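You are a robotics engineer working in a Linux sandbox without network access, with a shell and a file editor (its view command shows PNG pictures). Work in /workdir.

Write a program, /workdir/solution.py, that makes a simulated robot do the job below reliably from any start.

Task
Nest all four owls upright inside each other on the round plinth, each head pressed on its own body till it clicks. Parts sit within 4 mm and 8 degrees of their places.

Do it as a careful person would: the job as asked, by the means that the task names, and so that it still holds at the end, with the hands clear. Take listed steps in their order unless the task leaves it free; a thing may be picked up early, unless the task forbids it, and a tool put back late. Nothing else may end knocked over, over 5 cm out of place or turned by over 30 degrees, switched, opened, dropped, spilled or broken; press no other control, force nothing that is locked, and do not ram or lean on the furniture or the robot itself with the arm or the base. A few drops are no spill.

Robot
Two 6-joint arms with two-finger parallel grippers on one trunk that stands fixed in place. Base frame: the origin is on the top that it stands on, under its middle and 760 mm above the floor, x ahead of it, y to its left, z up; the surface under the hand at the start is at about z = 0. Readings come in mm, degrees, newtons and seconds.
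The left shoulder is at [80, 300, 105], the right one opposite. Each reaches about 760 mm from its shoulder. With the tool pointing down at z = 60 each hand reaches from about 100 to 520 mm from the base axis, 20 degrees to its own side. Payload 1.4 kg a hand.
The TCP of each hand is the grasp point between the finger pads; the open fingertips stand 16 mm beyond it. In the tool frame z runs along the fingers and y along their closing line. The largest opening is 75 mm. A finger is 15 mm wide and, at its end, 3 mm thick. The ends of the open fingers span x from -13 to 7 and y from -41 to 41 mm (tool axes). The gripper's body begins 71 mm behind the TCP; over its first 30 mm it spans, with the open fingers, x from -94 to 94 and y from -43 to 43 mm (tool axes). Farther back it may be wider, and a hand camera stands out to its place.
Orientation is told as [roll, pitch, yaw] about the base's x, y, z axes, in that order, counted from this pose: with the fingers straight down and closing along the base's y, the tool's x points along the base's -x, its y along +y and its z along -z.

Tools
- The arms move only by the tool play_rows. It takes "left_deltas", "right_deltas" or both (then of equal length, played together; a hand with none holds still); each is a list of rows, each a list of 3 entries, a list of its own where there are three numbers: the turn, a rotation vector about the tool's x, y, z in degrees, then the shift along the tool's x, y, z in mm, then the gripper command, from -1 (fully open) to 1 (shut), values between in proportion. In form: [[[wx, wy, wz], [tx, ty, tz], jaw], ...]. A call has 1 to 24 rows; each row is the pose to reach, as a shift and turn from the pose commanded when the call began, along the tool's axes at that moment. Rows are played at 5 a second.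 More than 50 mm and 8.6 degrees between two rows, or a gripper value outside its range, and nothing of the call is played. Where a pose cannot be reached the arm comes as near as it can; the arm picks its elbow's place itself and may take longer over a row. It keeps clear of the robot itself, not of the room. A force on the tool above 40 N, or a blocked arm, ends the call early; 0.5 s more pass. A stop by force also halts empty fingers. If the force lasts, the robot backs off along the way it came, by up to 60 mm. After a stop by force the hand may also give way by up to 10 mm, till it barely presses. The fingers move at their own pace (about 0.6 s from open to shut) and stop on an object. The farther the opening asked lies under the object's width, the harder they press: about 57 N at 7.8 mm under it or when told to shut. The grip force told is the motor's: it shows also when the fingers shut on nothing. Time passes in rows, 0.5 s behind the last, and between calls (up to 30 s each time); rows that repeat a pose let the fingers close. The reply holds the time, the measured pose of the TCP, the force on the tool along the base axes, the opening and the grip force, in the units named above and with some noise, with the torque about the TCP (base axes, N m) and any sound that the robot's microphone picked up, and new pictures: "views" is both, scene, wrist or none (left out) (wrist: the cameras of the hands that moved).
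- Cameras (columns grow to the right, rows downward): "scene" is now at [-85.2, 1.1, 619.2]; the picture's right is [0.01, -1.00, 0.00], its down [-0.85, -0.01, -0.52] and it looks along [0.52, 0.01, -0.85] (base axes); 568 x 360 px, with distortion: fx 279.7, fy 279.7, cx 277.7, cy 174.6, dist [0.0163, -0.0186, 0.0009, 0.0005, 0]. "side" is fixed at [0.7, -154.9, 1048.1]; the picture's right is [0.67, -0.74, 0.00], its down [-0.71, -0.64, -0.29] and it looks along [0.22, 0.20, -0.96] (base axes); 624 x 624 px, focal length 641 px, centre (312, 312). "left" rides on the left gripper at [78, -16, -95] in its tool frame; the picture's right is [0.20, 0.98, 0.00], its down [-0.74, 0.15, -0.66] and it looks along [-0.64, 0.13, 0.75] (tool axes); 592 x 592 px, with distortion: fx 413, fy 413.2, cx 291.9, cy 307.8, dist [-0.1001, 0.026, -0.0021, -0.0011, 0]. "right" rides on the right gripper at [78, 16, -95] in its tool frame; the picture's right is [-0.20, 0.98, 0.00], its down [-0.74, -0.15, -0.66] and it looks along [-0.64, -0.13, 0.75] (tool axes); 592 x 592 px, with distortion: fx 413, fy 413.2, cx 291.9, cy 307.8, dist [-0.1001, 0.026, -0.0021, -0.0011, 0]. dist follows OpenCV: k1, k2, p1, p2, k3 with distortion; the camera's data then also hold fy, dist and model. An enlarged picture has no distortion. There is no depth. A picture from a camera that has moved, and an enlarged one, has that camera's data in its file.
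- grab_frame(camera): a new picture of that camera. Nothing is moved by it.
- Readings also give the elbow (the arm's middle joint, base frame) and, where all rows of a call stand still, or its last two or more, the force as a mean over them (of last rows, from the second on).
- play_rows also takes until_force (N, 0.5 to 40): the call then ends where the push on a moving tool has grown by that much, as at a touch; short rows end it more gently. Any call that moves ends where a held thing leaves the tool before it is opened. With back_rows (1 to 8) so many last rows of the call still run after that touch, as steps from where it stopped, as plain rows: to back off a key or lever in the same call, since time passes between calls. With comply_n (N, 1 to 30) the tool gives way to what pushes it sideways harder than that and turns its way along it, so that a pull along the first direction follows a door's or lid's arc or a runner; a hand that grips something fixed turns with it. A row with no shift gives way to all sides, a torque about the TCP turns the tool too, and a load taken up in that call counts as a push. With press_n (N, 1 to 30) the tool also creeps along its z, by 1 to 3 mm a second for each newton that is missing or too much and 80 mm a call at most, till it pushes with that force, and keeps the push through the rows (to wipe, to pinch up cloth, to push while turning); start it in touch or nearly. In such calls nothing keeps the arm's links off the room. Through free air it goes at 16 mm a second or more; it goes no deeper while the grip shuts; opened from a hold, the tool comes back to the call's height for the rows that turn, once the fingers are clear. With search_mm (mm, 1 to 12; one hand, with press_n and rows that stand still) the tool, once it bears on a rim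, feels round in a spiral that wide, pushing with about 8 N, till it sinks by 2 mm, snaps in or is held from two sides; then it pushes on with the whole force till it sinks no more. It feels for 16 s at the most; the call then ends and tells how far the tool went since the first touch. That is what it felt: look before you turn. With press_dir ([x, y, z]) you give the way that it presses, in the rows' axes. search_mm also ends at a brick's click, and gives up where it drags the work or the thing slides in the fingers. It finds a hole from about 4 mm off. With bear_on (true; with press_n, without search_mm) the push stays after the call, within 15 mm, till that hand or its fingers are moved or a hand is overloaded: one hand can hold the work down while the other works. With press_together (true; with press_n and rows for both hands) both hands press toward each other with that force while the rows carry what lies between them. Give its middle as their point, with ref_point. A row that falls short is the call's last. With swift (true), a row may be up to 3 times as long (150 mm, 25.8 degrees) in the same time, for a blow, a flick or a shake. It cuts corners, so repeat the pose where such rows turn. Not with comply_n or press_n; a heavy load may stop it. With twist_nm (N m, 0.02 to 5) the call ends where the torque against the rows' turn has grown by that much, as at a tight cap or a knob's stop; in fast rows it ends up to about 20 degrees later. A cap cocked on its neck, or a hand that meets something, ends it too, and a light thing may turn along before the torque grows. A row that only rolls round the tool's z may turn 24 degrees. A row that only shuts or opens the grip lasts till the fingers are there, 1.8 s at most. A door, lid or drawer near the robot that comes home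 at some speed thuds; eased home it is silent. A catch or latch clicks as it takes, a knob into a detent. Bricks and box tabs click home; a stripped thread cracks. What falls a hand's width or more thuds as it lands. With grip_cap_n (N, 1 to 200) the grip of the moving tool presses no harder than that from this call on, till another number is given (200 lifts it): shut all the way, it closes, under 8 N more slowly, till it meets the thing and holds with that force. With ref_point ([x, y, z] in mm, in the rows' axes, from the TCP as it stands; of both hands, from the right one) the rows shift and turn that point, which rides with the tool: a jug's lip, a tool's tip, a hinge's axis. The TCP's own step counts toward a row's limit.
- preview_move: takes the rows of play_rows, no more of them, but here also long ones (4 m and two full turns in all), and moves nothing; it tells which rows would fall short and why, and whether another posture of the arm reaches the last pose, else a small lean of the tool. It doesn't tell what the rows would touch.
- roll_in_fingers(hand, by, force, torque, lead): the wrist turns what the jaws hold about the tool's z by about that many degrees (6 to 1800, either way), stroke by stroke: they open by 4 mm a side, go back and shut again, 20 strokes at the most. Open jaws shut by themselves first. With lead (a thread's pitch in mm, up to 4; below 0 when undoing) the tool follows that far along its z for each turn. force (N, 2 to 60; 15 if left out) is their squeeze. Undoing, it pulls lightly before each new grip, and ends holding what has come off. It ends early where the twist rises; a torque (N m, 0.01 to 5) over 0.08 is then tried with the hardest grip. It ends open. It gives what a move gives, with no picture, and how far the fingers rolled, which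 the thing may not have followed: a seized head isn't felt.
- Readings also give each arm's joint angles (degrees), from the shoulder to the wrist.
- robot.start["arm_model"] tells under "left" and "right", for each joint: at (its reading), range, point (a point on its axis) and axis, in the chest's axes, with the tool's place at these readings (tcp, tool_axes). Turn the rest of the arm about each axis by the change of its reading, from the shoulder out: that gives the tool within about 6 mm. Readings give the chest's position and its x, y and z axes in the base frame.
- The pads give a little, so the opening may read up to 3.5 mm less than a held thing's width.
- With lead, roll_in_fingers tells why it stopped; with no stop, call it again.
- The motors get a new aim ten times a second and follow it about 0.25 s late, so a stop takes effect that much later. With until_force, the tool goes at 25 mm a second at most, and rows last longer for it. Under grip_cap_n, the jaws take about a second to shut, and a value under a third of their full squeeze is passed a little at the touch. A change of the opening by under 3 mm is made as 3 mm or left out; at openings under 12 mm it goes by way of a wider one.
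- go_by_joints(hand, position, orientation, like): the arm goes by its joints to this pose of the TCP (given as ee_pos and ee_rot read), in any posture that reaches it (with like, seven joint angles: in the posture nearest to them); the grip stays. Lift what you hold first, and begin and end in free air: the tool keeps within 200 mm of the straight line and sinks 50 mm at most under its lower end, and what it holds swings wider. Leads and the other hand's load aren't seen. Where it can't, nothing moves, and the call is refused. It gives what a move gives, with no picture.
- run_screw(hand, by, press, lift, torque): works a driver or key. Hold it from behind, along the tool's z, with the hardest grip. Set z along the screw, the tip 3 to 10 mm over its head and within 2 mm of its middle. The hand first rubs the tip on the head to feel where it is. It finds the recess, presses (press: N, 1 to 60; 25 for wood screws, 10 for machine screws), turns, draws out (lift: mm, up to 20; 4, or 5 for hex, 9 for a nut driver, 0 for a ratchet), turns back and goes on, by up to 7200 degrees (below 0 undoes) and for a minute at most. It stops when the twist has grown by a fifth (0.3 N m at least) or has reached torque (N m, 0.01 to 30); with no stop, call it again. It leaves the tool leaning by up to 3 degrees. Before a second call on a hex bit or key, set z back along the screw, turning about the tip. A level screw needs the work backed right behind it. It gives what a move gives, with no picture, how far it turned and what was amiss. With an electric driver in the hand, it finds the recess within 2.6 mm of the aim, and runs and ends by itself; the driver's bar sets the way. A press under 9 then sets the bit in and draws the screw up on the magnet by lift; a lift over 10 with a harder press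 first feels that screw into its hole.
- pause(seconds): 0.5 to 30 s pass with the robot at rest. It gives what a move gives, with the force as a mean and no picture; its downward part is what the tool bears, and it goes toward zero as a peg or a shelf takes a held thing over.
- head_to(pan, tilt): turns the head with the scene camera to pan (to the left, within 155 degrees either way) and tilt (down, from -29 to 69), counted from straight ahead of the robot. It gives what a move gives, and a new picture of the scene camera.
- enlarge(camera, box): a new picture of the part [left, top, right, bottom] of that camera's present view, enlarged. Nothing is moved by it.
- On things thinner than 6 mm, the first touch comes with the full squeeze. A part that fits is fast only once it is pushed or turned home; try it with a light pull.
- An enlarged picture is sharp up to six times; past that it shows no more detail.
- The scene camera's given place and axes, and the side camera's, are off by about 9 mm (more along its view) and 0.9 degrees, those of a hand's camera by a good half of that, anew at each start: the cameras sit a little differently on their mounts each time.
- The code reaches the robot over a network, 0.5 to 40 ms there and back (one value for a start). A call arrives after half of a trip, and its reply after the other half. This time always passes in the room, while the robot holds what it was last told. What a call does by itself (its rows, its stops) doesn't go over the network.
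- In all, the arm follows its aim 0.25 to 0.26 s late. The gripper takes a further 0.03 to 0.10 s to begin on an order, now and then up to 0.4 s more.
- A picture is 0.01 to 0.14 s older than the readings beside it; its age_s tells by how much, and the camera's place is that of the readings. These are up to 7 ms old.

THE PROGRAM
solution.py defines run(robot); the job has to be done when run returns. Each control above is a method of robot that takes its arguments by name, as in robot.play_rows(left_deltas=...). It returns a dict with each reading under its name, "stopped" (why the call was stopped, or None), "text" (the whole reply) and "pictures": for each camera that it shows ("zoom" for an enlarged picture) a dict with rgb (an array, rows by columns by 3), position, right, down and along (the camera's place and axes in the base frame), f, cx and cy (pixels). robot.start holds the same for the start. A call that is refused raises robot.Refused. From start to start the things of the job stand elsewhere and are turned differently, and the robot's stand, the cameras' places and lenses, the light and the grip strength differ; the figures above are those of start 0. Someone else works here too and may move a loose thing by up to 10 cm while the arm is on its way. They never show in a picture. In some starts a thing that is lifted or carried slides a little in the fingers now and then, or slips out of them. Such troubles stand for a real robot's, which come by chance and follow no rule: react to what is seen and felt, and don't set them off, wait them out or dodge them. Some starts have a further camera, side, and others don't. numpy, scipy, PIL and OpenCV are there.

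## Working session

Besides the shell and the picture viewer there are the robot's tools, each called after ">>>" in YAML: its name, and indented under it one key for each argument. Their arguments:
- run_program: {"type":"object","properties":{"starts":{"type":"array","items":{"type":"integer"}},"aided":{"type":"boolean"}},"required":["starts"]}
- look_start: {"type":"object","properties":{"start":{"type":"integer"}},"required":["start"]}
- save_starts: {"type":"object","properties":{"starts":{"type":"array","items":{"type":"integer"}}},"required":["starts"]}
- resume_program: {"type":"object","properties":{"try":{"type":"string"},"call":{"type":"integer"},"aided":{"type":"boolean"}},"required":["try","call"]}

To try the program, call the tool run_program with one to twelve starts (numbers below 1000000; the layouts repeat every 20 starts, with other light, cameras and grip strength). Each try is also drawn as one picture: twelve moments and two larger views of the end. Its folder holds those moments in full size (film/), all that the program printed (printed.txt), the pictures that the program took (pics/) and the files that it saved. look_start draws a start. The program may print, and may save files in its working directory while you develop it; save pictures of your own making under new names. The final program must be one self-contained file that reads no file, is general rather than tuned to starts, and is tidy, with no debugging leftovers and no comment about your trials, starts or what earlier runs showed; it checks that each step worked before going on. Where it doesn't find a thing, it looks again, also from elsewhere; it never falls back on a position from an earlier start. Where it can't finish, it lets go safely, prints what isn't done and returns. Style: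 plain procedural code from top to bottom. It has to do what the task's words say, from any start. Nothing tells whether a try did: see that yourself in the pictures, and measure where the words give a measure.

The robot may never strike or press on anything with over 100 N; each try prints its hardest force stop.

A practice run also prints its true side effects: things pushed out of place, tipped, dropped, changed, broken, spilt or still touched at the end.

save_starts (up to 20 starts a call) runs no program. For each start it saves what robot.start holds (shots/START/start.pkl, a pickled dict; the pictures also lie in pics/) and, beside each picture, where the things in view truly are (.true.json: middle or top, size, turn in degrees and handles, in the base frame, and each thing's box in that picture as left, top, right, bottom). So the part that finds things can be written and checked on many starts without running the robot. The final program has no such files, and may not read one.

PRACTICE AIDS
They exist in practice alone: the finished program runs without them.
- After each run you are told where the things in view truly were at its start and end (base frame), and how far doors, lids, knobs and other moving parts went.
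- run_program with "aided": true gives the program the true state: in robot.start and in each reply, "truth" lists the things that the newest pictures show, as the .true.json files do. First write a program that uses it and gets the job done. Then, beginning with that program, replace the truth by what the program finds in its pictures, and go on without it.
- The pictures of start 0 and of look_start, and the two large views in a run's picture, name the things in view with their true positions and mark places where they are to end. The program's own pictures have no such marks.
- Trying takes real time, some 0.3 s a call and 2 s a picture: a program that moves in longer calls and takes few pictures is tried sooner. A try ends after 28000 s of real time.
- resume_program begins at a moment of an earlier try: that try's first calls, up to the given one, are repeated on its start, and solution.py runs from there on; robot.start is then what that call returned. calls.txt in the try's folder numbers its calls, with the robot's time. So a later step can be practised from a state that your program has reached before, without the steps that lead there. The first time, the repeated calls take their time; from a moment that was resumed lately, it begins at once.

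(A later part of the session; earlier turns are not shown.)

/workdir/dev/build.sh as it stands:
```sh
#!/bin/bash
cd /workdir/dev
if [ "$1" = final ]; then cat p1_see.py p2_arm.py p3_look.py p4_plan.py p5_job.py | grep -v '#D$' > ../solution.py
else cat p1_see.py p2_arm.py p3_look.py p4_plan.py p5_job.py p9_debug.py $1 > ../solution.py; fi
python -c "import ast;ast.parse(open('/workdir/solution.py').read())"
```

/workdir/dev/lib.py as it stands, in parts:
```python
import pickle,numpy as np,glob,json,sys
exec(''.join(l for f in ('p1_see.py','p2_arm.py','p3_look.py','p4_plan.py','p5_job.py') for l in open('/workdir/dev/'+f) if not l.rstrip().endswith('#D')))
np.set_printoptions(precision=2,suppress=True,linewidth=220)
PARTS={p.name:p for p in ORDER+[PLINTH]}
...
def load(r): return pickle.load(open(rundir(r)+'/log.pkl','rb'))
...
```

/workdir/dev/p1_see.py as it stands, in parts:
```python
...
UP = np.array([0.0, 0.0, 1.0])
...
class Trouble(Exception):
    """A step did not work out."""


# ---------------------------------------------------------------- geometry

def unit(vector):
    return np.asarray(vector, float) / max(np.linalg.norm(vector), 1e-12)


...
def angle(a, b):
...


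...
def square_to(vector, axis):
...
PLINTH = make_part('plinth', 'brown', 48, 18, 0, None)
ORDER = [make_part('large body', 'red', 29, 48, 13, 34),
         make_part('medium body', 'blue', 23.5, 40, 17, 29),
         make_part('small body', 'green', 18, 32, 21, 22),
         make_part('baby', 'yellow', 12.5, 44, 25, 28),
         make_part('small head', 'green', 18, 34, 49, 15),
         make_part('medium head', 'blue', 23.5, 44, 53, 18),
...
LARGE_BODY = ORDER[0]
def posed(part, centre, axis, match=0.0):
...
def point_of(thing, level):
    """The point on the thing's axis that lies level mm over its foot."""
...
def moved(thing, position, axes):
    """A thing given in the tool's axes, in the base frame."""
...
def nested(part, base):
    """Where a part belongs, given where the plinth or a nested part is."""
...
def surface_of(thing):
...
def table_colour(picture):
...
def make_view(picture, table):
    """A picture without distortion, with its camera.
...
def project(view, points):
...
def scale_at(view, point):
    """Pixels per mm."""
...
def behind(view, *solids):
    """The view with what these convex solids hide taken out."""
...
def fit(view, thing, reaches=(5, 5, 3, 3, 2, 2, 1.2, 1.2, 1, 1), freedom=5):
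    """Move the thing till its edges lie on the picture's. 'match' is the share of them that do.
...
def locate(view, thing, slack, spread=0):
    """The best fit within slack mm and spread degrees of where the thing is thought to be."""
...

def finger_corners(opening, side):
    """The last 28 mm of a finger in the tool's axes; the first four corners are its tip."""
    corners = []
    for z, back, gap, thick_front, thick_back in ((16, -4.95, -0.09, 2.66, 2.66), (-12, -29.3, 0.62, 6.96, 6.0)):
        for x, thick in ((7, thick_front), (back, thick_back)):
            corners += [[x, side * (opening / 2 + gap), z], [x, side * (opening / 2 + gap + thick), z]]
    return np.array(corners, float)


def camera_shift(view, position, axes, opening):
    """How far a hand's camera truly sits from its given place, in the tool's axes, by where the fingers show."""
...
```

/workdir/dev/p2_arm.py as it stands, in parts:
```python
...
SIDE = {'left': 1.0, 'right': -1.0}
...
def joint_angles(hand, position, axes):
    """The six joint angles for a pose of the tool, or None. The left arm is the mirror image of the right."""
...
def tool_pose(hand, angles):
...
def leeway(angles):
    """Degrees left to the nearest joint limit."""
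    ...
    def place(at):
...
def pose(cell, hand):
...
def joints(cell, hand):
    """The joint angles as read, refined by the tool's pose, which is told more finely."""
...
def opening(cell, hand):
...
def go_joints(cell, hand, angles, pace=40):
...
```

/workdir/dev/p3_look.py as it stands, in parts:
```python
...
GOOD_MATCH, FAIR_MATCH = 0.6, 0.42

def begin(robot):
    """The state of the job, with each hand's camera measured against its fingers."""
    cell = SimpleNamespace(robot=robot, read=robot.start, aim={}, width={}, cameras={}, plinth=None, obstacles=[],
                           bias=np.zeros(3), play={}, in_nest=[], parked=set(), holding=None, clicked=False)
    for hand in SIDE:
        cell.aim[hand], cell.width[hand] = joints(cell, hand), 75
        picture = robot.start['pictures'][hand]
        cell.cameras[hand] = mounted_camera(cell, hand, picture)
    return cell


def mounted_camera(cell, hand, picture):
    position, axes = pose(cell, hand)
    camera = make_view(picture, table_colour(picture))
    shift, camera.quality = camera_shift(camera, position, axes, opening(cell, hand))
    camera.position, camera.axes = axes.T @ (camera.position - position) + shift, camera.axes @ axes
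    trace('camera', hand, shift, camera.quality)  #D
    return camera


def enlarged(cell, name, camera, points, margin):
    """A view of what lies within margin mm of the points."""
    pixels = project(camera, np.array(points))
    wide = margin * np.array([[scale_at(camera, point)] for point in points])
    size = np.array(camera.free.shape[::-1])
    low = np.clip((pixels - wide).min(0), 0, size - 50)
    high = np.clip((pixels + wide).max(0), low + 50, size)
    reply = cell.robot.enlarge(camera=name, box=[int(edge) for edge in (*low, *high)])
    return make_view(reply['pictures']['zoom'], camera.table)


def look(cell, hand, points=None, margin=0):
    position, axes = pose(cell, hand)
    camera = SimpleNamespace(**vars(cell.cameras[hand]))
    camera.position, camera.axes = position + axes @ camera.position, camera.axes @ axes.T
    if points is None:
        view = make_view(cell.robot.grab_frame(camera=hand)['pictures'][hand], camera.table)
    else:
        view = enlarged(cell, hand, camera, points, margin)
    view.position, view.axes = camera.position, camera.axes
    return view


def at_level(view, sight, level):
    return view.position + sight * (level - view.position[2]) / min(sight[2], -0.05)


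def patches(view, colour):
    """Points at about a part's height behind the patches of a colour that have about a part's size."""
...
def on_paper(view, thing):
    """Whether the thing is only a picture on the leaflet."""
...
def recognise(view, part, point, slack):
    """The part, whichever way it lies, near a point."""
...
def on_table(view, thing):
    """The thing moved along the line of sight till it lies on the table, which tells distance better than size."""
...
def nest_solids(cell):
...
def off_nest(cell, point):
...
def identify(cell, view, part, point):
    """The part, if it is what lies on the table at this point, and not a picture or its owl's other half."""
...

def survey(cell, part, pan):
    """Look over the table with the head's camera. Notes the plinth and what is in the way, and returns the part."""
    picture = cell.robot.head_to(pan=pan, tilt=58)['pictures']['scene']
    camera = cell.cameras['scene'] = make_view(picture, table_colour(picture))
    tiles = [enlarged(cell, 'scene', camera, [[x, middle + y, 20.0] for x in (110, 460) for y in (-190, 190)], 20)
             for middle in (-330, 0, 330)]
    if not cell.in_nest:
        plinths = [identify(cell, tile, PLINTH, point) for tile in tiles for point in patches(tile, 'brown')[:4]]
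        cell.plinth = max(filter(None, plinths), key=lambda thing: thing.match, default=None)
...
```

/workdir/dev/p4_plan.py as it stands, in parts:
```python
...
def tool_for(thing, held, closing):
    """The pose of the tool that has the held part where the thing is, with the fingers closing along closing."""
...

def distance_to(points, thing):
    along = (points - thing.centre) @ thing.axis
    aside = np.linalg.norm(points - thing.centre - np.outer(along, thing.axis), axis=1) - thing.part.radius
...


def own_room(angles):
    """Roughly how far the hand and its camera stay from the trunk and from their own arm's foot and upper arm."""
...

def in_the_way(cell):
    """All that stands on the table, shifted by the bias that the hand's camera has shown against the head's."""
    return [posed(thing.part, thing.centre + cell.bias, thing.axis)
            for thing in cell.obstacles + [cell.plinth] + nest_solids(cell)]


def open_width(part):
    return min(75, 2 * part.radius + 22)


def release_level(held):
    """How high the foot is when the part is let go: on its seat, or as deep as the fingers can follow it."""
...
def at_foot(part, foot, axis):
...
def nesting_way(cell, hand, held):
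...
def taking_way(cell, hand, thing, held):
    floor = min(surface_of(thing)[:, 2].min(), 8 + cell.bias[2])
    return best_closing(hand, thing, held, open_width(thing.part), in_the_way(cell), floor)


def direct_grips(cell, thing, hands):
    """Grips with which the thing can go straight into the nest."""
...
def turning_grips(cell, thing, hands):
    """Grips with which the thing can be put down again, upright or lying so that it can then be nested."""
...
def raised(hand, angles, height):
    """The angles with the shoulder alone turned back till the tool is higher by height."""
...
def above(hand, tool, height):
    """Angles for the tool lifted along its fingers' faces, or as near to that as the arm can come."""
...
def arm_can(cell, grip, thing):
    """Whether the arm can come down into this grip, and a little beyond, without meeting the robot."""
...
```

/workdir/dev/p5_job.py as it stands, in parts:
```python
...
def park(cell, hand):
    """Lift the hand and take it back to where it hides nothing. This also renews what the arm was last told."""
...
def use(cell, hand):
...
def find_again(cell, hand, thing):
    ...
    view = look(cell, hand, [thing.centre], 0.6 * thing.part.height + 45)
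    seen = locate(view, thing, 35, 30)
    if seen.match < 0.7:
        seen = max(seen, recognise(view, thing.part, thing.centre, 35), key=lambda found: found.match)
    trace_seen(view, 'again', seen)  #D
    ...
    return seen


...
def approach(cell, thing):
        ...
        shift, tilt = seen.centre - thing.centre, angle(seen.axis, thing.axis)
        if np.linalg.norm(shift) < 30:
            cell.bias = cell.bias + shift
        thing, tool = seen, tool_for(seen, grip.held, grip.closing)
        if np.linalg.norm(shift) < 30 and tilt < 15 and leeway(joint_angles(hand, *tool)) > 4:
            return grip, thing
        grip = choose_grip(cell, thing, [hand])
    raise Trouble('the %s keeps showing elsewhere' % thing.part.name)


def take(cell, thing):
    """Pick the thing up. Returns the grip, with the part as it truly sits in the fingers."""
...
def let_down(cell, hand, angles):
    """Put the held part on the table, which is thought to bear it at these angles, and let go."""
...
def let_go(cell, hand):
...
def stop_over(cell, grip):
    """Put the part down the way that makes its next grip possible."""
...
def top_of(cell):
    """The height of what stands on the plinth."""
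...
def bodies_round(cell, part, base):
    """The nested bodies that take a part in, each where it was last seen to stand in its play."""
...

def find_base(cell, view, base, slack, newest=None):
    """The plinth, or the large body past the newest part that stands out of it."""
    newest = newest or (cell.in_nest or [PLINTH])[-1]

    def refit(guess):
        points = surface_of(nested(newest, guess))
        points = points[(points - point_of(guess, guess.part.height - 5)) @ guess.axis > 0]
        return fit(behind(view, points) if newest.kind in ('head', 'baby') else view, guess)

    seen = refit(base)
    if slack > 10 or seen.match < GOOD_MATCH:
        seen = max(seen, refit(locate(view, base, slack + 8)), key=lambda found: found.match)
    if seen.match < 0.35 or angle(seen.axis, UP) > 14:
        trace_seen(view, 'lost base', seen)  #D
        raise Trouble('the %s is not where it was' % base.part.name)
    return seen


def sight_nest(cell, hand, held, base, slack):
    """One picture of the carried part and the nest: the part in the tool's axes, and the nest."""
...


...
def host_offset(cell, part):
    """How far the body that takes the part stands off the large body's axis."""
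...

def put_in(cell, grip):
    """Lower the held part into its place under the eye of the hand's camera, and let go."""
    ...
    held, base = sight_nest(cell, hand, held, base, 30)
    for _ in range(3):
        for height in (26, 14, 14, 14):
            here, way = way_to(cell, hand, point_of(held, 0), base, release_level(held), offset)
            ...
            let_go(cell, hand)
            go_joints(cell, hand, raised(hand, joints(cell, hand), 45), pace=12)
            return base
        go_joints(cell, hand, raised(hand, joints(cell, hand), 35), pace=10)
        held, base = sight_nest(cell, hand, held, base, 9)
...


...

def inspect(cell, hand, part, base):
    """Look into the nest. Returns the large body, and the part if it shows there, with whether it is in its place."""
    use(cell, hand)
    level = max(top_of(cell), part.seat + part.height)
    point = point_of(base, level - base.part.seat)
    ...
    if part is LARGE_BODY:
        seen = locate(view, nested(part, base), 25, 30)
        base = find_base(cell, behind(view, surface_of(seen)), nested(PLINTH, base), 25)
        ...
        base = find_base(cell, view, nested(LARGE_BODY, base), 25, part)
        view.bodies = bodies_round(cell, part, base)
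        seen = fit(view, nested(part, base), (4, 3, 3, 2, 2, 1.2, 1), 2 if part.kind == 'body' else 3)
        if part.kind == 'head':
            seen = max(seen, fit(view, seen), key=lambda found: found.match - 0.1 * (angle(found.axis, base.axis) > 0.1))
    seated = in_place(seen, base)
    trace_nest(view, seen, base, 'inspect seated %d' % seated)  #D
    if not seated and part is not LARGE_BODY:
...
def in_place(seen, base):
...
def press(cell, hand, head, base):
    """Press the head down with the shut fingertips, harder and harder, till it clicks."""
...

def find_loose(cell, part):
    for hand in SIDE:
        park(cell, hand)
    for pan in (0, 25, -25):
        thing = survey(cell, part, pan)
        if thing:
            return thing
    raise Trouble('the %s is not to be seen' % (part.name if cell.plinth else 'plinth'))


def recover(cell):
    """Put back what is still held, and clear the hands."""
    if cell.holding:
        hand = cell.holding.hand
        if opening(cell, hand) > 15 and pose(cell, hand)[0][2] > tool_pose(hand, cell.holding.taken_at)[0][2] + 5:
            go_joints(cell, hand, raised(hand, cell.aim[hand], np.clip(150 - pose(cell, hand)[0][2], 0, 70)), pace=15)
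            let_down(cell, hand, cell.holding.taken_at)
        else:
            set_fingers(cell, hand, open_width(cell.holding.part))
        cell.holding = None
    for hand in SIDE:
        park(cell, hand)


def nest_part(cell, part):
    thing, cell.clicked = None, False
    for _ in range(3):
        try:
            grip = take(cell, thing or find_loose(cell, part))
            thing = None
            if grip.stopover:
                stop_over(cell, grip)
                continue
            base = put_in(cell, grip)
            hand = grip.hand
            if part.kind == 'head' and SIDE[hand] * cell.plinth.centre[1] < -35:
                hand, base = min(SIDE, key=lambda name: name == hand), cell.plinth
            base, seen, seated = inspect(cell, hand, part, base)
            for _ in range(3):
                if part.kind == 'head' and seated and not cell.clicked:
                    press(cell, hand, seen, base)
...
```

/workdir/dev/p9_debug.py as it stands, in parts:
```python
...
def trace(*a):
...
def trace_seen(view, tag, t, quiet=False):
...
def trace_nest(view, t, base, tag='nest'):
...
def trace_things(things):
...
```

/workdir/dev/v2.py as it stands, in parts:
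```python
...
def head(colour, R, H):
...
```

```bash
cd /workdir/dev && python - <<'E'
def sub(f,a,b):
    s=open(f).read(); assert s.count(a)==1,(f,a,s.count(a)); open(f,'w').write(s.replace(a,b))
def cut(f,a,b,new):
    s=open(f).read(); i=s.index(a); j=s.index(b,i) if b else len(s); open(f,'w').write(s[:i]+new+s[j:])
sub('p1_see.py','''def finger_corners(''','''def search(view, thing, slack, spread=0):
    """Like locate, but also nearer to the camera and farther off, till the fit is good."""
    best = posed(thing.part, thing.centre, thing.axis)
    for depth in (0, -12, 12, -24, 24, -36, 36):
        if abs(depth) <= slack and best.match < 0.7:
            guess = posed(thing.part, thing.centre + depth * unit(thing.centre - view.position), thing.axis)
            best = max(best, locate(view, guess, slack, spread), key=lambda seen: seen.match)
    return best


def finger_corners(''')
cut('p3_look.py','def begin','def mounted_camera','''def begin(robot):
    """The state of the job, with each hand's camera measured against its fingers."""
    cell = SimpleNamespace(robot=robot, read=robot.start, aim={}, width={}, cameras={}, head_error=np.zeros(3),
                           plinth=None, nest_lost=True, obstacles=[], in_nest=[], play={}, parked=set(),
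                           holding=None, clicked=False)
    for hand in SIDE:
        cell.aim[hand], cell.width[hand] = joints(cell, hand), 75
        cell.cameras[hand] = mounted_camera(cell, hand, robot.start['pictures'][hand])
    return cell


''')
cut('p3_look.py','def mounted_camera','def at_level','''def mounted_camera(cell, hand, picture):
    position, axes = pose(cell, hand)
    camera = make_view(picture, table_colour(picture))
    shift, quality = camera_shift(camera, position, axes, opening(cell, hand))
    camera.position, camera.axes = axes.T @ (camera.position - position) + shift, camera.axes @ axes
    trace('camera', hand, shift, quality)  #D
    return camera


def look(cell, name, points=None, margin=0):
    """A camera's whole view, or an enlarged one of what lies within margin mm of the points."""
    camera = SimpleNamespace(**vars(cell.cameras[name]))
    if name in SIDE:
        position, axes = pose(cell, name)
        camera.position, camera.axes = position + axes @ camera.position, camera.axes @ axes.T
    if points is None:
        picture = cell.robot.grab_frame(camera=name)['pictures'][name]
    else:
        pixels = project(camera, np.array(points))
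        wide = margin * np.array([[scale_at(camera, point)] for point in points])
        size = np.array(camera.free.shape[::-1])
        low = np.clip((pixels - wide).min(0), 0, size - 50)
        high = np.clip((pixels + wide).max(0), low + 50, size)
        picture = cell.robot.enlarge(camera=name, box=[int(edge) for edge in (*low, *high)])['pictures']['zoom']
    view = make_view(picture, camera.table)
    view.position, view.axes = camera.position, camera.axes
    return view


def correct_head(cell, shift):
    """A hand's camera shows a thing off by shift from the head's: all that the head has shown is off so."""
    cell.head_error = cell.head_error + shift * [1, 1, 0]
    for thing in cell.obstacles + [cell.plinth]:
        thing.centre = thing.centre + shift


''')
cut('p3_look.py','def survey',None,'''def find_plinth(cell, view, point):
    """The plinth, with whatever stands on it, if it is what lies at this point."""
    if not cell.in_nest:
        return identify(cell, view, PLINTH, point)
    body = search(view, posed(LARGE_BODY, at_level(view, unit(point - view.position), 37), UP), 30)
    body.centre = at_level(view, unit(body.centre - view.position), 37)
    seen = fit(behind(view, surface_of(body)), nested(PLINTH, posed(LARGE_BODY, body.centre, UP)), freedom=2)
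    return seen if min(body.match, seen.match) > 0.4 and not on_paper(view, seen) else None


def survey(cell, part, name):
    """Look over the table with a camera. Notes the plinth and what is in the way, and returns the part."""
    def clear_of_nest(view):
        return behind(view, *(surface_of(thing) for thing in nest_solids(cell)))

    areas = [[[x, middle + y, 20.0] for x in (110, 460) for y in (-190, 190)] for middle in (-330, 0, 330)]
    tiles = [look(cell, name)] if name in SIDE else [look(cell, name, area, 20) for area in areas]
    if cell.nest_lost:
        plinths = [find_plinth(cell, tile, point) for tile in tiles for point in patches(tile, 'brown')[:4]]
        cell.plinth = max(filter(None, plinths), key=lambda thing: thing.match, default=cell.plinth)
        cell.nest_lost = not any(plinths)
    if cell.plinth is None:
        return None
    cell.plinth = posed(PLINTH, [*cell.plinth.centre[:2], PLINTH.height / 2], UP)
    obstacles, places = [], []
    for tile in map(clear_of_nest, tiles):
        for colour in ('red', 'blue', 'green', 'yellow'):
            loose = [other for other in ORDER if other.colour == colour and other not in cell.in_nest]
            for point in (point for point in patches(tile, colour) if loose and off_nest(cell, point)):
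                rough = max((locate(tile, posed(other, point, UP), 22) for other in loose), key=lambda seen: seen.match)
                if rough.match > 0.3:
                    obstacles.append(on_table(tile, rough))
                if colour == part.colour and all(np.linalg.norm(point - other) > 15 for other in places):
                    places.append(point)
    found = []
    for point in sorted(places, key=lambda point: np.linalg.norm(point - cell.plinth.centre))[:8]:
        found.append(identify(cell, clear_of_nest(look(cell, name, [point], 58)), part, point))
        if found[-1] and found[-1].match > 0.75:
            break
    thing = max(filter(None, found), key=lambda thing: thing.match, default=None)
    cell.obstacles = [other for other in obstacles + cell.obstacles * (name in SIDE)
                      if not thing or np.linalg.norm(other.centre - thing.centre) > part.radius + 5]
    if thing: trace_things([thing, cell.plinth])  #D
    return thing
''')
cut('p4_plan.py','def in_the_way','def open_width','''def in_the_way(cell):
    return cell.obstacles + [cell.plinth] + nest_solids(cell)


''')
sub('p4_plan.py',"8 + cell.bias[2])","point_of(cell.plinth, 8)[2])")
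f='p5_job.py'
sub(f,'''    seen = locate(view, thing, 35, 30)
    if seen.match < 0.7:
        seen = max(seen, recognise(''','''    seen = search(view, thing, 35, 30)
    if seen.match < 0.7:
        seen = max(seen, recognise(''')
sub(f,'''        if np.linalg.norm(shift) < 30:
            cell.bias = cell.bias + shift
        thing, tool = seen, tool_for(seen, grip.held, grip.closing)
        if np.linalg.norm(shift) < 30 and tilt < 15 and leeway(joint_angles(hand, *tool)) > 4:
            return grip, thing
''','''        if np.linalg.norm(shift) < 42:
            correct_head(cell, shift)
        thing = seen
        if np.linalg.norm(shift) < 25 and tilt < 15 and arm_can(cell, grip, thing):
            return grip, thing
''')
cut(f,'def find_base','def sight_nest','''def find_base(cell, view, base, slack, newest=None):
    """The plinth, or the large body past the newest part that stands out of it. None if it doesn't show."""
    newest = newest or (cell.in_nest or [PLINTH])[-1]

    def refit(guess):
        points = surface_of(nested(newest, guess))
        points = points[(points - point_of(guess, guess.part.height - 5)) @ guess.axis > 0]
        return fit(behind(view, points) if newest.kind in ('head', 'baby') else view, guess)

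    seen = refit(base)
    if seen.match < (0.75 if slack > 10 else GOOD_MATCH):
        seen = max(seen, refit(search(view, base, slack + 8)), key=lambda found: found.match)
    if seen.match < (0.5 if slack > 10 else 0.35) or angle(seen.axis, UP) > 14:
        trace_seen(view, 'lost base', seen)  #D
        raise NestLost('the %s is not where it was' % base.part.name)
    return seen


''')
sub('p1_see.py','''    """A step did not work out."""
''','''    """A step did not work out."""


class NestLost(Trouble):
    """The plinth and what stands on it don't show where they were."""
''')
sub(f," None if it doesn't show.","")
cut(f,'def put_in','    for _ in range(3):\n        for height in (26','''def come_over_nest(cell, hand, held, closing):
    """Carry the part to where the nest shows past it. Returns the first sight of both."""
    base = nested(PLINTH if held.part is LARGE_BODY else LARGE_BODY, cell.plinth)
    position, axes = tool_for(at_foot(held.part, point_of(cell.plinth, release_level(held)), UP), held, closing)
    safe = max(top_of(cell) + 28, 88)
    go_joints(cell, hand, raised(hand, cell.aim[hand], max(0, safe - point_of(moved(held, *pose(cell, hand)), 0)[2])))
    backward = unit(square_to(axes[:, 0], UP))
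    for back in (40 if base.part is PLINTH else 25, 70, 0):
        try:
            go_joints(cell, hand, above(hand, (position + back * backward, axes), safe - release_level(held)), pace=30)
            held, base = sight_nest(cell, hand, held, base, 30)
        except NestLost:
            continue
        correct_head(cell, nested(PLINTH, base).centre - cell.plinth.centre)
        return held, base
    raise NestLost('the plinth is not where it was')


def put_in(cell, grip):
    """Lower the held part into its place under the eye of the hand's camera, and let go."""
    hand, part = grip.hand, grip.held.part
    cost, closing = nesting_way(cell, hand, grip.held)
    if cost == np.inf:
        raise Trouble('the %s sits badly in the fingers' % part.name)
    offset, top = host_offset(cell, part), top_of(cell)
    held, base = come_over_nest(cell, hand, grip.held, closing)
''')
sub(f,'''            go_joints(cell, hand, raised(hand, joints(cell, hand), 45), pace=12)
            return base
''','''            go_joints(cell, hand, raised(hand, joints(cell, hand), 45), pace=12)
            return
''')
sub(f,'''def inspect(cell, hand, part, base):
    """Look into the nest. Returns the large body, and the part if it shows there, with whether it is in its place."""
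    use(cell, hand)
''','''def inspect(cell, hand, part):
    """Look into the nest. Returns the large body, and the part if it shows there, with whether it is in its place."""
    use(cell, hand)
    base = cell.plinth
''')
sub(f,'''        view.bodies = bodies_round(cell, part, base)
        seen = fit(view, nested(part, base), (4,''','''        view = behind(view, surface_of(base)) if part.colour == LARGE_BODY.colour else view
        view.bodies = bodies_round(cell, part, base)
        seen = fit(view, nested(part, base), (4,''')
sub(f,"seen = locate(view, nested(part, base), 25, 30)","seen = search(view, nested(part, base), 25, 30)")
sub(f,'''    seated = in_place(seen, base)
    trace_nest(view, seen, base, 'inspect''','''    correct_head(cell, nested(PLINTH, base).centre - cell.plinth.centre)
    seated = in_place(seen, base)
    trace_nest(view, seen, base, 'inspect''')
cut(f,'def find_loose',None,'''def find_loose(cell, part):
    """Look for the part on the table: with the head, with a side camera if there is one, then with the hands."""
    for hand in SIDE:
        park(cell, hand)
    for name, pan in [('scene', 0), ('scene', 25), ('scene', -25)] + [('side', 0)] * ('side' in cell.robot.start['pictures']):
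        reply = cell.robot.head_to(pan=pan, tilt=58) if name == 'scene' else cell.robot.grab_frame(camera=name)
        cell.cameras[name] = make_view(reply['pictures'][name], table_colour(reply['pictures'][name]))
        cell.cameras[name].position += cell.head_error * (name == 'scene')
        thing = survey(cell, part, name)
        if thing:
            return thing
    for hand in SIDE:
        use(cell, hand)
        for heading, roll in ((-15, 0), (20, 0), (55, 0), (40, -90), (0, -90), (0, 90), (40, 90)):
            go_joints(cell, hand, np.array([heading, 10, 70, 86, 90, roll], float))
            thing = survey(cell, part, hand)
            if thing:
                return thing
    return None


def recover(cell):
    """Put back what is still held, and clear the hands."""
    for attempt in range(3):
        try:
            if cell.holding:
                hand, taken_at = cell.holding.hand, cell.holding.taken_at
                lifted = pose(cell, hand)[0][2] > tool_pose(hand, taken_at)[0][2] + 5
                if lifted and opening(cell, hand) > 15 and attempt == 0:
                    go_joints(cell, hand, raised(hand, cell.aim[hand], np.clip(150 - pose(cell, hand)[0][2], 0, 70)), 15)
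                    let_down(cell, hand, taken_at)
                else:
                    let_go(cell, hand)
            for hand in SIDE:
                park(cell, hand)
            return
        except (Trouble, cell.robot.Refused) as trouble:
            print('while clearing the hands: %s' % trouble)


def make_sure(cell, part):
    """Inspect the part in the nest, and press it home if it is a head. Returns whether it is done, and where it shows."""
    busy = [hand for hand in SIDE if hand not in cell.parked and SIDE[hand] * cell.plinth.centre[1] > -35]
    hand = busy[0] if busy else 'left' if cell.plinth.centre[1] > 0 else 'right'
    base, seen, seated = inspect(cell, hand, part)
    for _ in range(3):
        if part.kind == 'head' and seated and not cell.clicked:
            press(cell, hand, seen, base)
            base, seen, seated = inspect(cell, hand, part)
    if part.kind == 'head' and seated and not cell.clicked:
        raise Trouble('it has not clicked')
    return seated or part.kind == 'head' and cell.clicked, seen if seen.match > 0.5 else None


def nest_part(cell, part):
    thing, put, cell.clicked = None, False, False
    for _ in range(5):
        try:
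            thing = thing or (None if put else find_loose(cell, part))
            if thing:
                grip, thing, put = take(cell, thing), None, False
                if grip.stopover:
                    stop_over(cell, grip)
                    continue
                put_in(cell, grip)
                put = True
            if cell.plinth is None:
                raise NestLost('the plinth is not to be seen')
            done, thing = make_sure(cell, part)
            if done:
                return True
            put = False
            print('%s: it is not in its place' % part.name)
        except (Trouble, cell.robot.Refused) as trouble:
            print('%s: %s' % (part.name, trouble))
            trace('TROUBLE', trouble)  #D
            if isinstance(trouble, NestLost):
                cell.nest_lost, put = True, False
            thing = None
            recover(cell)
    return False


def run(robot):
    cell = begin(robot)
    for part in ORDER:
        trace('=====', part.name, cell.read['clock'])  #D
        if not nest_part(cell, part):
            break
        cell.in_nest.append(part)
    recover(cell)
    left = [part.name for part in ORDER if part not in cell.in_nest]
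    print('Not done: ' + ', '.join(left) if left else 'All four owls are nested, and each head has clicked.')
''')
E
./build.sh && grep -n "bias\|enlarged" p*.py; cat > /tmp/w/grips.py <<'E'
import sys; sys.path.insert(0,'/workdir/dev')
from lib import *
import time
for q in ((-15,0),(55,0),(40,-90),(0,90)): print(tool_pose('right',np.array([q[0],10,70,86,90,q[1]],float))[0], own_room(np.array([q[0],10,70,86,90,q[1]],float)))
cell=SimpleNamespace(obstacles=[],in_nest=[],cameras={})
st=pickle.load(open('/workdir/shots/2/start.pkl','rb'));cell.cameras['scene']=make_view(st['pictures']['scene'],table_colour(st['pictures']['scene']))
def show(thing,pl):
    cell.plinth=posed(PLINTH,[*pl,9],UP); t0=time.time()
    d=direct_grips(cell,thing,list(SIDE)); t=sorted(turning_grips(cell,thing,list(SIDE)),key=lambda g:g.cost) if not d or d[0].cost>12 else []
    print(thing.part.name,thing.centre,thing.axis,'%.1fs'%(time.time()-t0),end=' ')
    for g in d[:1]+t[:1]: print('|',g.hand,'%.1f'%g.cost,'lean %.0f'%np.degrees(np.arctan2(-g.held.axis[0],-g.held.axis[2])),joint_angles(g.hand,*tool_for(thing,g.held,g.closing)).round(),g.stopover and g.stopover.axis.round(1),end=' ')
    print()
show(posed(PARTS['baby'],[209,-359,30],UP),(250,-90))
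for name,c,pl in (('baby',[130,-215,12.5],(300,-20)),('baby',[410,-222,12.5],(300,-20)),('small body',[311,-241,20],(250,-140))):
    for a in range(0,360,60): show(posed(PARTS[name],c,[np.cos(np.radians(a)),np.sin(np.radians(a)),0]),pl)
E
python /tmp/w/grips.py
```

```text
p3_look.py:27:    """A camera's whole view, or an enlarged one of what lies within margin mm of the points."""
[ 361.47 -380.78  222.8 ] 82.71331386851011
[239.02 -44.34 222.8 ] 82.71331386851008
[ 360.08 -105.64  233.44] 181.4221339805879
[ 414.8  -256.    233.44] 181.42213398058777
baby [ 209. -359.   30.] [0. 0. 1.] 0.1s | right -0.4 lean 12 [-23. -26. 141.  55.  97.  36.] None 
baby [ 130.  -215.    12.5] [1. 0. 0.] 0.1s | right 4.8 lean 54 [ 21.  15. 131.  68.  78.  18.] None 
baby [ 130.  -215.    12.5] [0.5  0.87 0.  ] 0.1s | right 6.3 lean 54 [ 56.  19. 125.  72.  92.  -3.] None 
baby [ 130.  -215.    12.5] [-0.5   0.87  0.  ] 0.1s | right 10.4 lean 54 [ 91.  10. 136.  66. 107. -24.] None 
baby [ 130.  -215.    12.5] [-1.  0.  0.] 1.0s | right 22.9 lean -105 [ 28. -10. 142.  61.  83.  28.] [-0.4  0.9  0. ] 
baby [ 130.  -215.    12.5] [-0.5  -0.87  0.  ] 1.0s | right 31.7 lean -120 [ 56.  12. 130.  68.  92.  -4.] [-0.4  0.9  0. ] 
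baby [ 130.  -215.    12.5] [ 0.5  -0.87  0.  ] 1.0s | right 14.0 lean 54 [-16.  -4. 151.  61.  66.  38.] None | right 24.4 lean -90 [ 59. -14. 142.  65.  83. -62.] [-0.4  0.9  0. ] 
baby [ 410.  -222.    12.5] [1. 0. 0.] 1.0s | right 28.8 lean 90 [11. 32. 86. 62. 90. 11.] [-0.4  0.9  0. ] 
baby [ 410.  -222.    12.5] [0.5  0.87 0.  ] 1.0s | right 28.1 lean 75 [ 22.  42.  75.  75.  99. -37.] [-0.6 -0.8  0. ] 
baby [ 410.  -222.    12.5] [-0.5   0.87  0.  ] 0.1s | right 9.1 lean 54 [ 37.  27. 110.  48. 126. -82.] None 
baby [ 410.  -222.    12.5] [-1.  0.  0.] 1.0s | right 22.6 lean -90 [11. 31. 88. 61. 90. 11.] [-0.4  0.9  0. ] 
baby [ 410.  -222.    12.5] [-0.5  -0.87  0.  ] 0.6s | right 19.3 lean 54 [-10.  11. 133.  22.  56. 114.] None | right 23.3 lean -90 [ 17.  29.  91.  60.  90. -43.] [-0.4  0.9  0. ] 
baby [ 410.  -222.    12.5] [ 0.5  -0.87  0.  ] 0.0s | right 9.6 lean 62 [-5. 43. 80. 75. 67. 52.] None 
small body [ 311. -241.   20.] [1. 0. 0.] 0.6s | right 15.9 lean 62 [ 4. 38. 88. 82. 75. -4.] None | right 26.5 lean 75 [ 10.  25. 100.  70.  87.   9.] [-0.4  0.9  0. ] 
small body [ 311. -241.   20.] [0.5  0.87 0.  ] 0.1s | right 7.8 lean 54 [ 34.  36.  96.  77. 116. -14.] None 
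small body [ 311. -241.   20.] [-0.5   0.87  0.  ] 0.8s | right 13.3 lean 62 [ 43.   7. 130.  50. 117. -76.] None | left 24.3 lean -60 [66. 65. 28. 57. 93.  5.] [-0.1  1.   0. ] 
small body [ 311. -241.   20.] [-1.  0.  0.] 1.1s | left 12.7 lean 54 [  79.   58.   55.   44.  122. -103.] None | right 22.9 lean -105 [ 10.  24. 101.  69.  87.  10.] [-0.4  0.9  0. ] 
small body [ 311. -241.   20.] [-0.5  -0.87  0.  ] 0.1s | right 10.8 lean 54 [-21.  -8. 150.  32.  54. 101.] None 
small body [ 311. -241.   20.] [ 0.5  -0.87  0.  ] 0.1s | right 6.5 lean 54 [-12.  29. 106.  71.  64.  42.] None 
```

```bash
cd /workdir/runs/014_start0 && ls film | head -20; python - <<'E'
import glob
from PIL import Image
fs=sorted(glob.glob('film/*'))
print([(f,Image.open(f).size) for f in fs[:3]])
E
```

```text
00_0s.png
01_20s.png
02_40s.png
03_60s.png
04_82s.png
05_104s.png
06_123s.png
07_148s.png
08_183s.png
09_221s.png
10_268s.png
11_316s.png
[('film/00_0s.png', (640, 400)), ('film/01_20s.png', (640, 400)), ('film/02_40s.png', (640, 400))]
```

View /workdir/runs/014_start0/film.png

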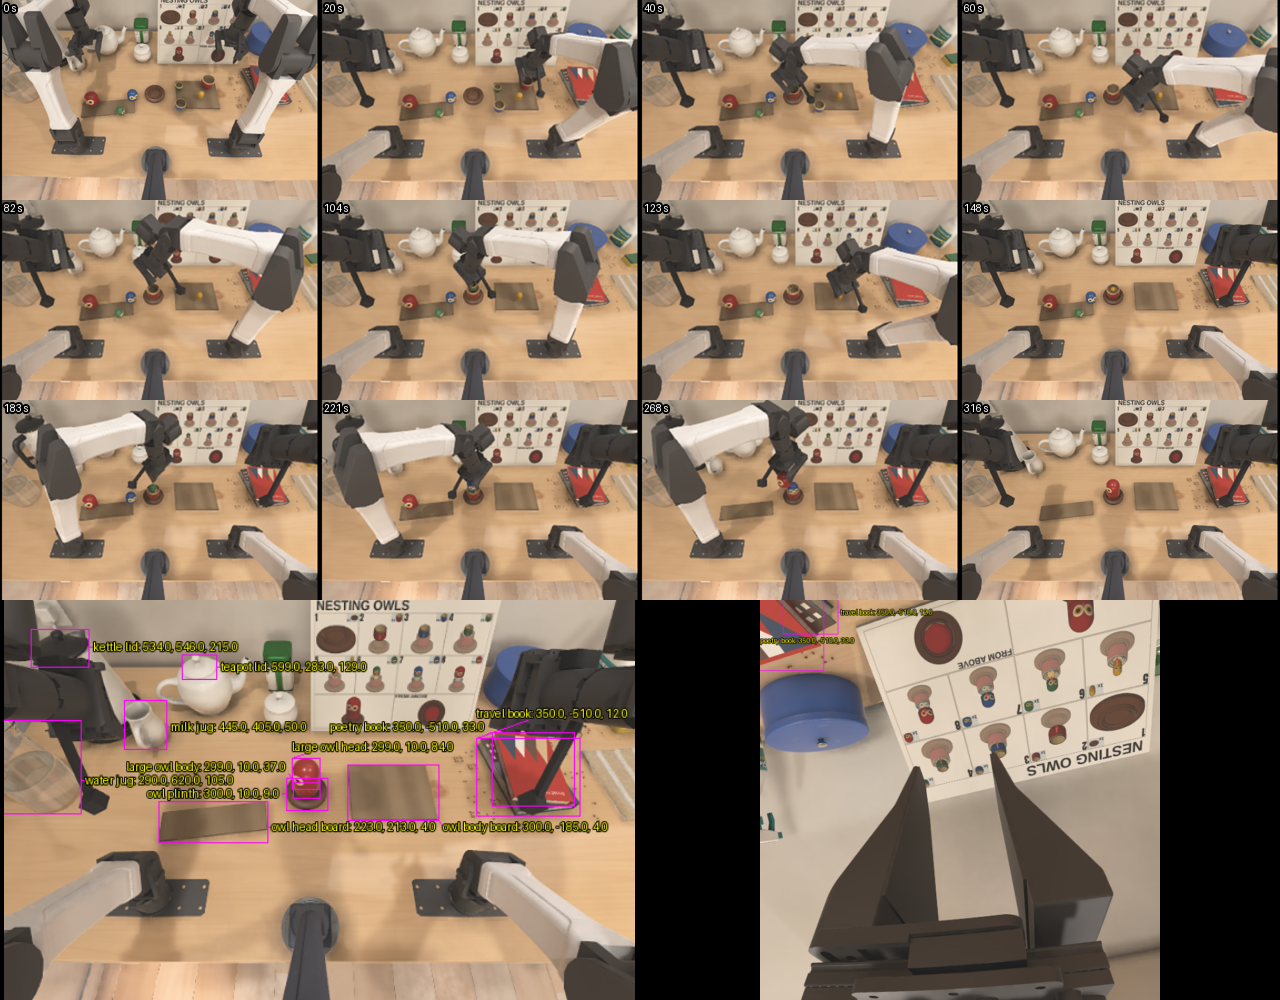

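```bash
cd /workdir/dev && python - <<'E'
s=open('p4_plan.py').read()
i=s.index('PALM = ');j=s.index('def distance_to')
s=s[:i]+'''PALM = np.array([[x, y, -63] for x in np.linspace(-100, 15, 6) for y in np.linspace(-48, 48, 5)]
                + [[x, y, -63] for x in (-70, -44, -15, 15) for y in (-76, 76)]
                + [[x, y, z] for x in (-100, 60, 102) for y in (-40, 0, 40) for z in (-72, -100, -130)], float)


'''+s[j:]
open('p4_plan.py','w').write(s)
E
python - <<'E'
import sys; sys.path.insert(0,'/workdir/dev')
from lib import *
for q in ([0,-25,100,86,90,0],[0,-30,100,86,90,0],[0,-15,95,86,90,0],[0,-35,105,86,90,0],[0,-15,95,86,90,90]):
    q=np.array(q,float);p,R=tool_pose('right',q);print(q,p,p+R@[78,16,-95],R@[-.64,-.13,.75],round(own_room(q)))
E
```

```text
[  0. -25. 100.  86.  90.   0.] [ 226.15 -300.    224.08] [ 121.47 -284.    288.51] [ 0.85 -0.13 -0.5 ] 53
[  0. -30. 100.  86.  90.   0.] [ 215.21 -300.    236.36] [ 105.32 -284.    291.42] [ 0.89 -0.13 -0.42] 53
[  0. -15.  95.  86.  90.   0.] [ 257.94 -300.    217.81] [ 159.27 -284.    291.12] [ 0.8  -0.13 -0.57] 61
[  0. -35. 105.  86.  90.   0.] [ 195.79 -300.    223.99] [  85.89 -284.    279.05] [ 0.89 -0.13 -0.42] 44
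[  0. -15.  95.  86.  90.  90.] [ 300.63 -256.    228.46] [ 293.17 -178.    324.5 ] [ 0.06 -0.64 -0.76] 149
```

```bash
cd /workdir/dev && python - <<'E'
s=open('p5_job.py').read()
s=s.replace("((-15, 0), (20, 0), (55, 0), (40, -90), (0, -90), (0, 90), (40, 90))","((0, 90), (35, 90), (70, 90), (35, 0), (35, -90), (0, -90))").replace("[heading, 10, 70, 86, 90, roll]","[heading, -15, 95, 86, 90, roll]")
open('p5_job.py','w').write(s)
E
./build.sh
```

```text
(no output)
```

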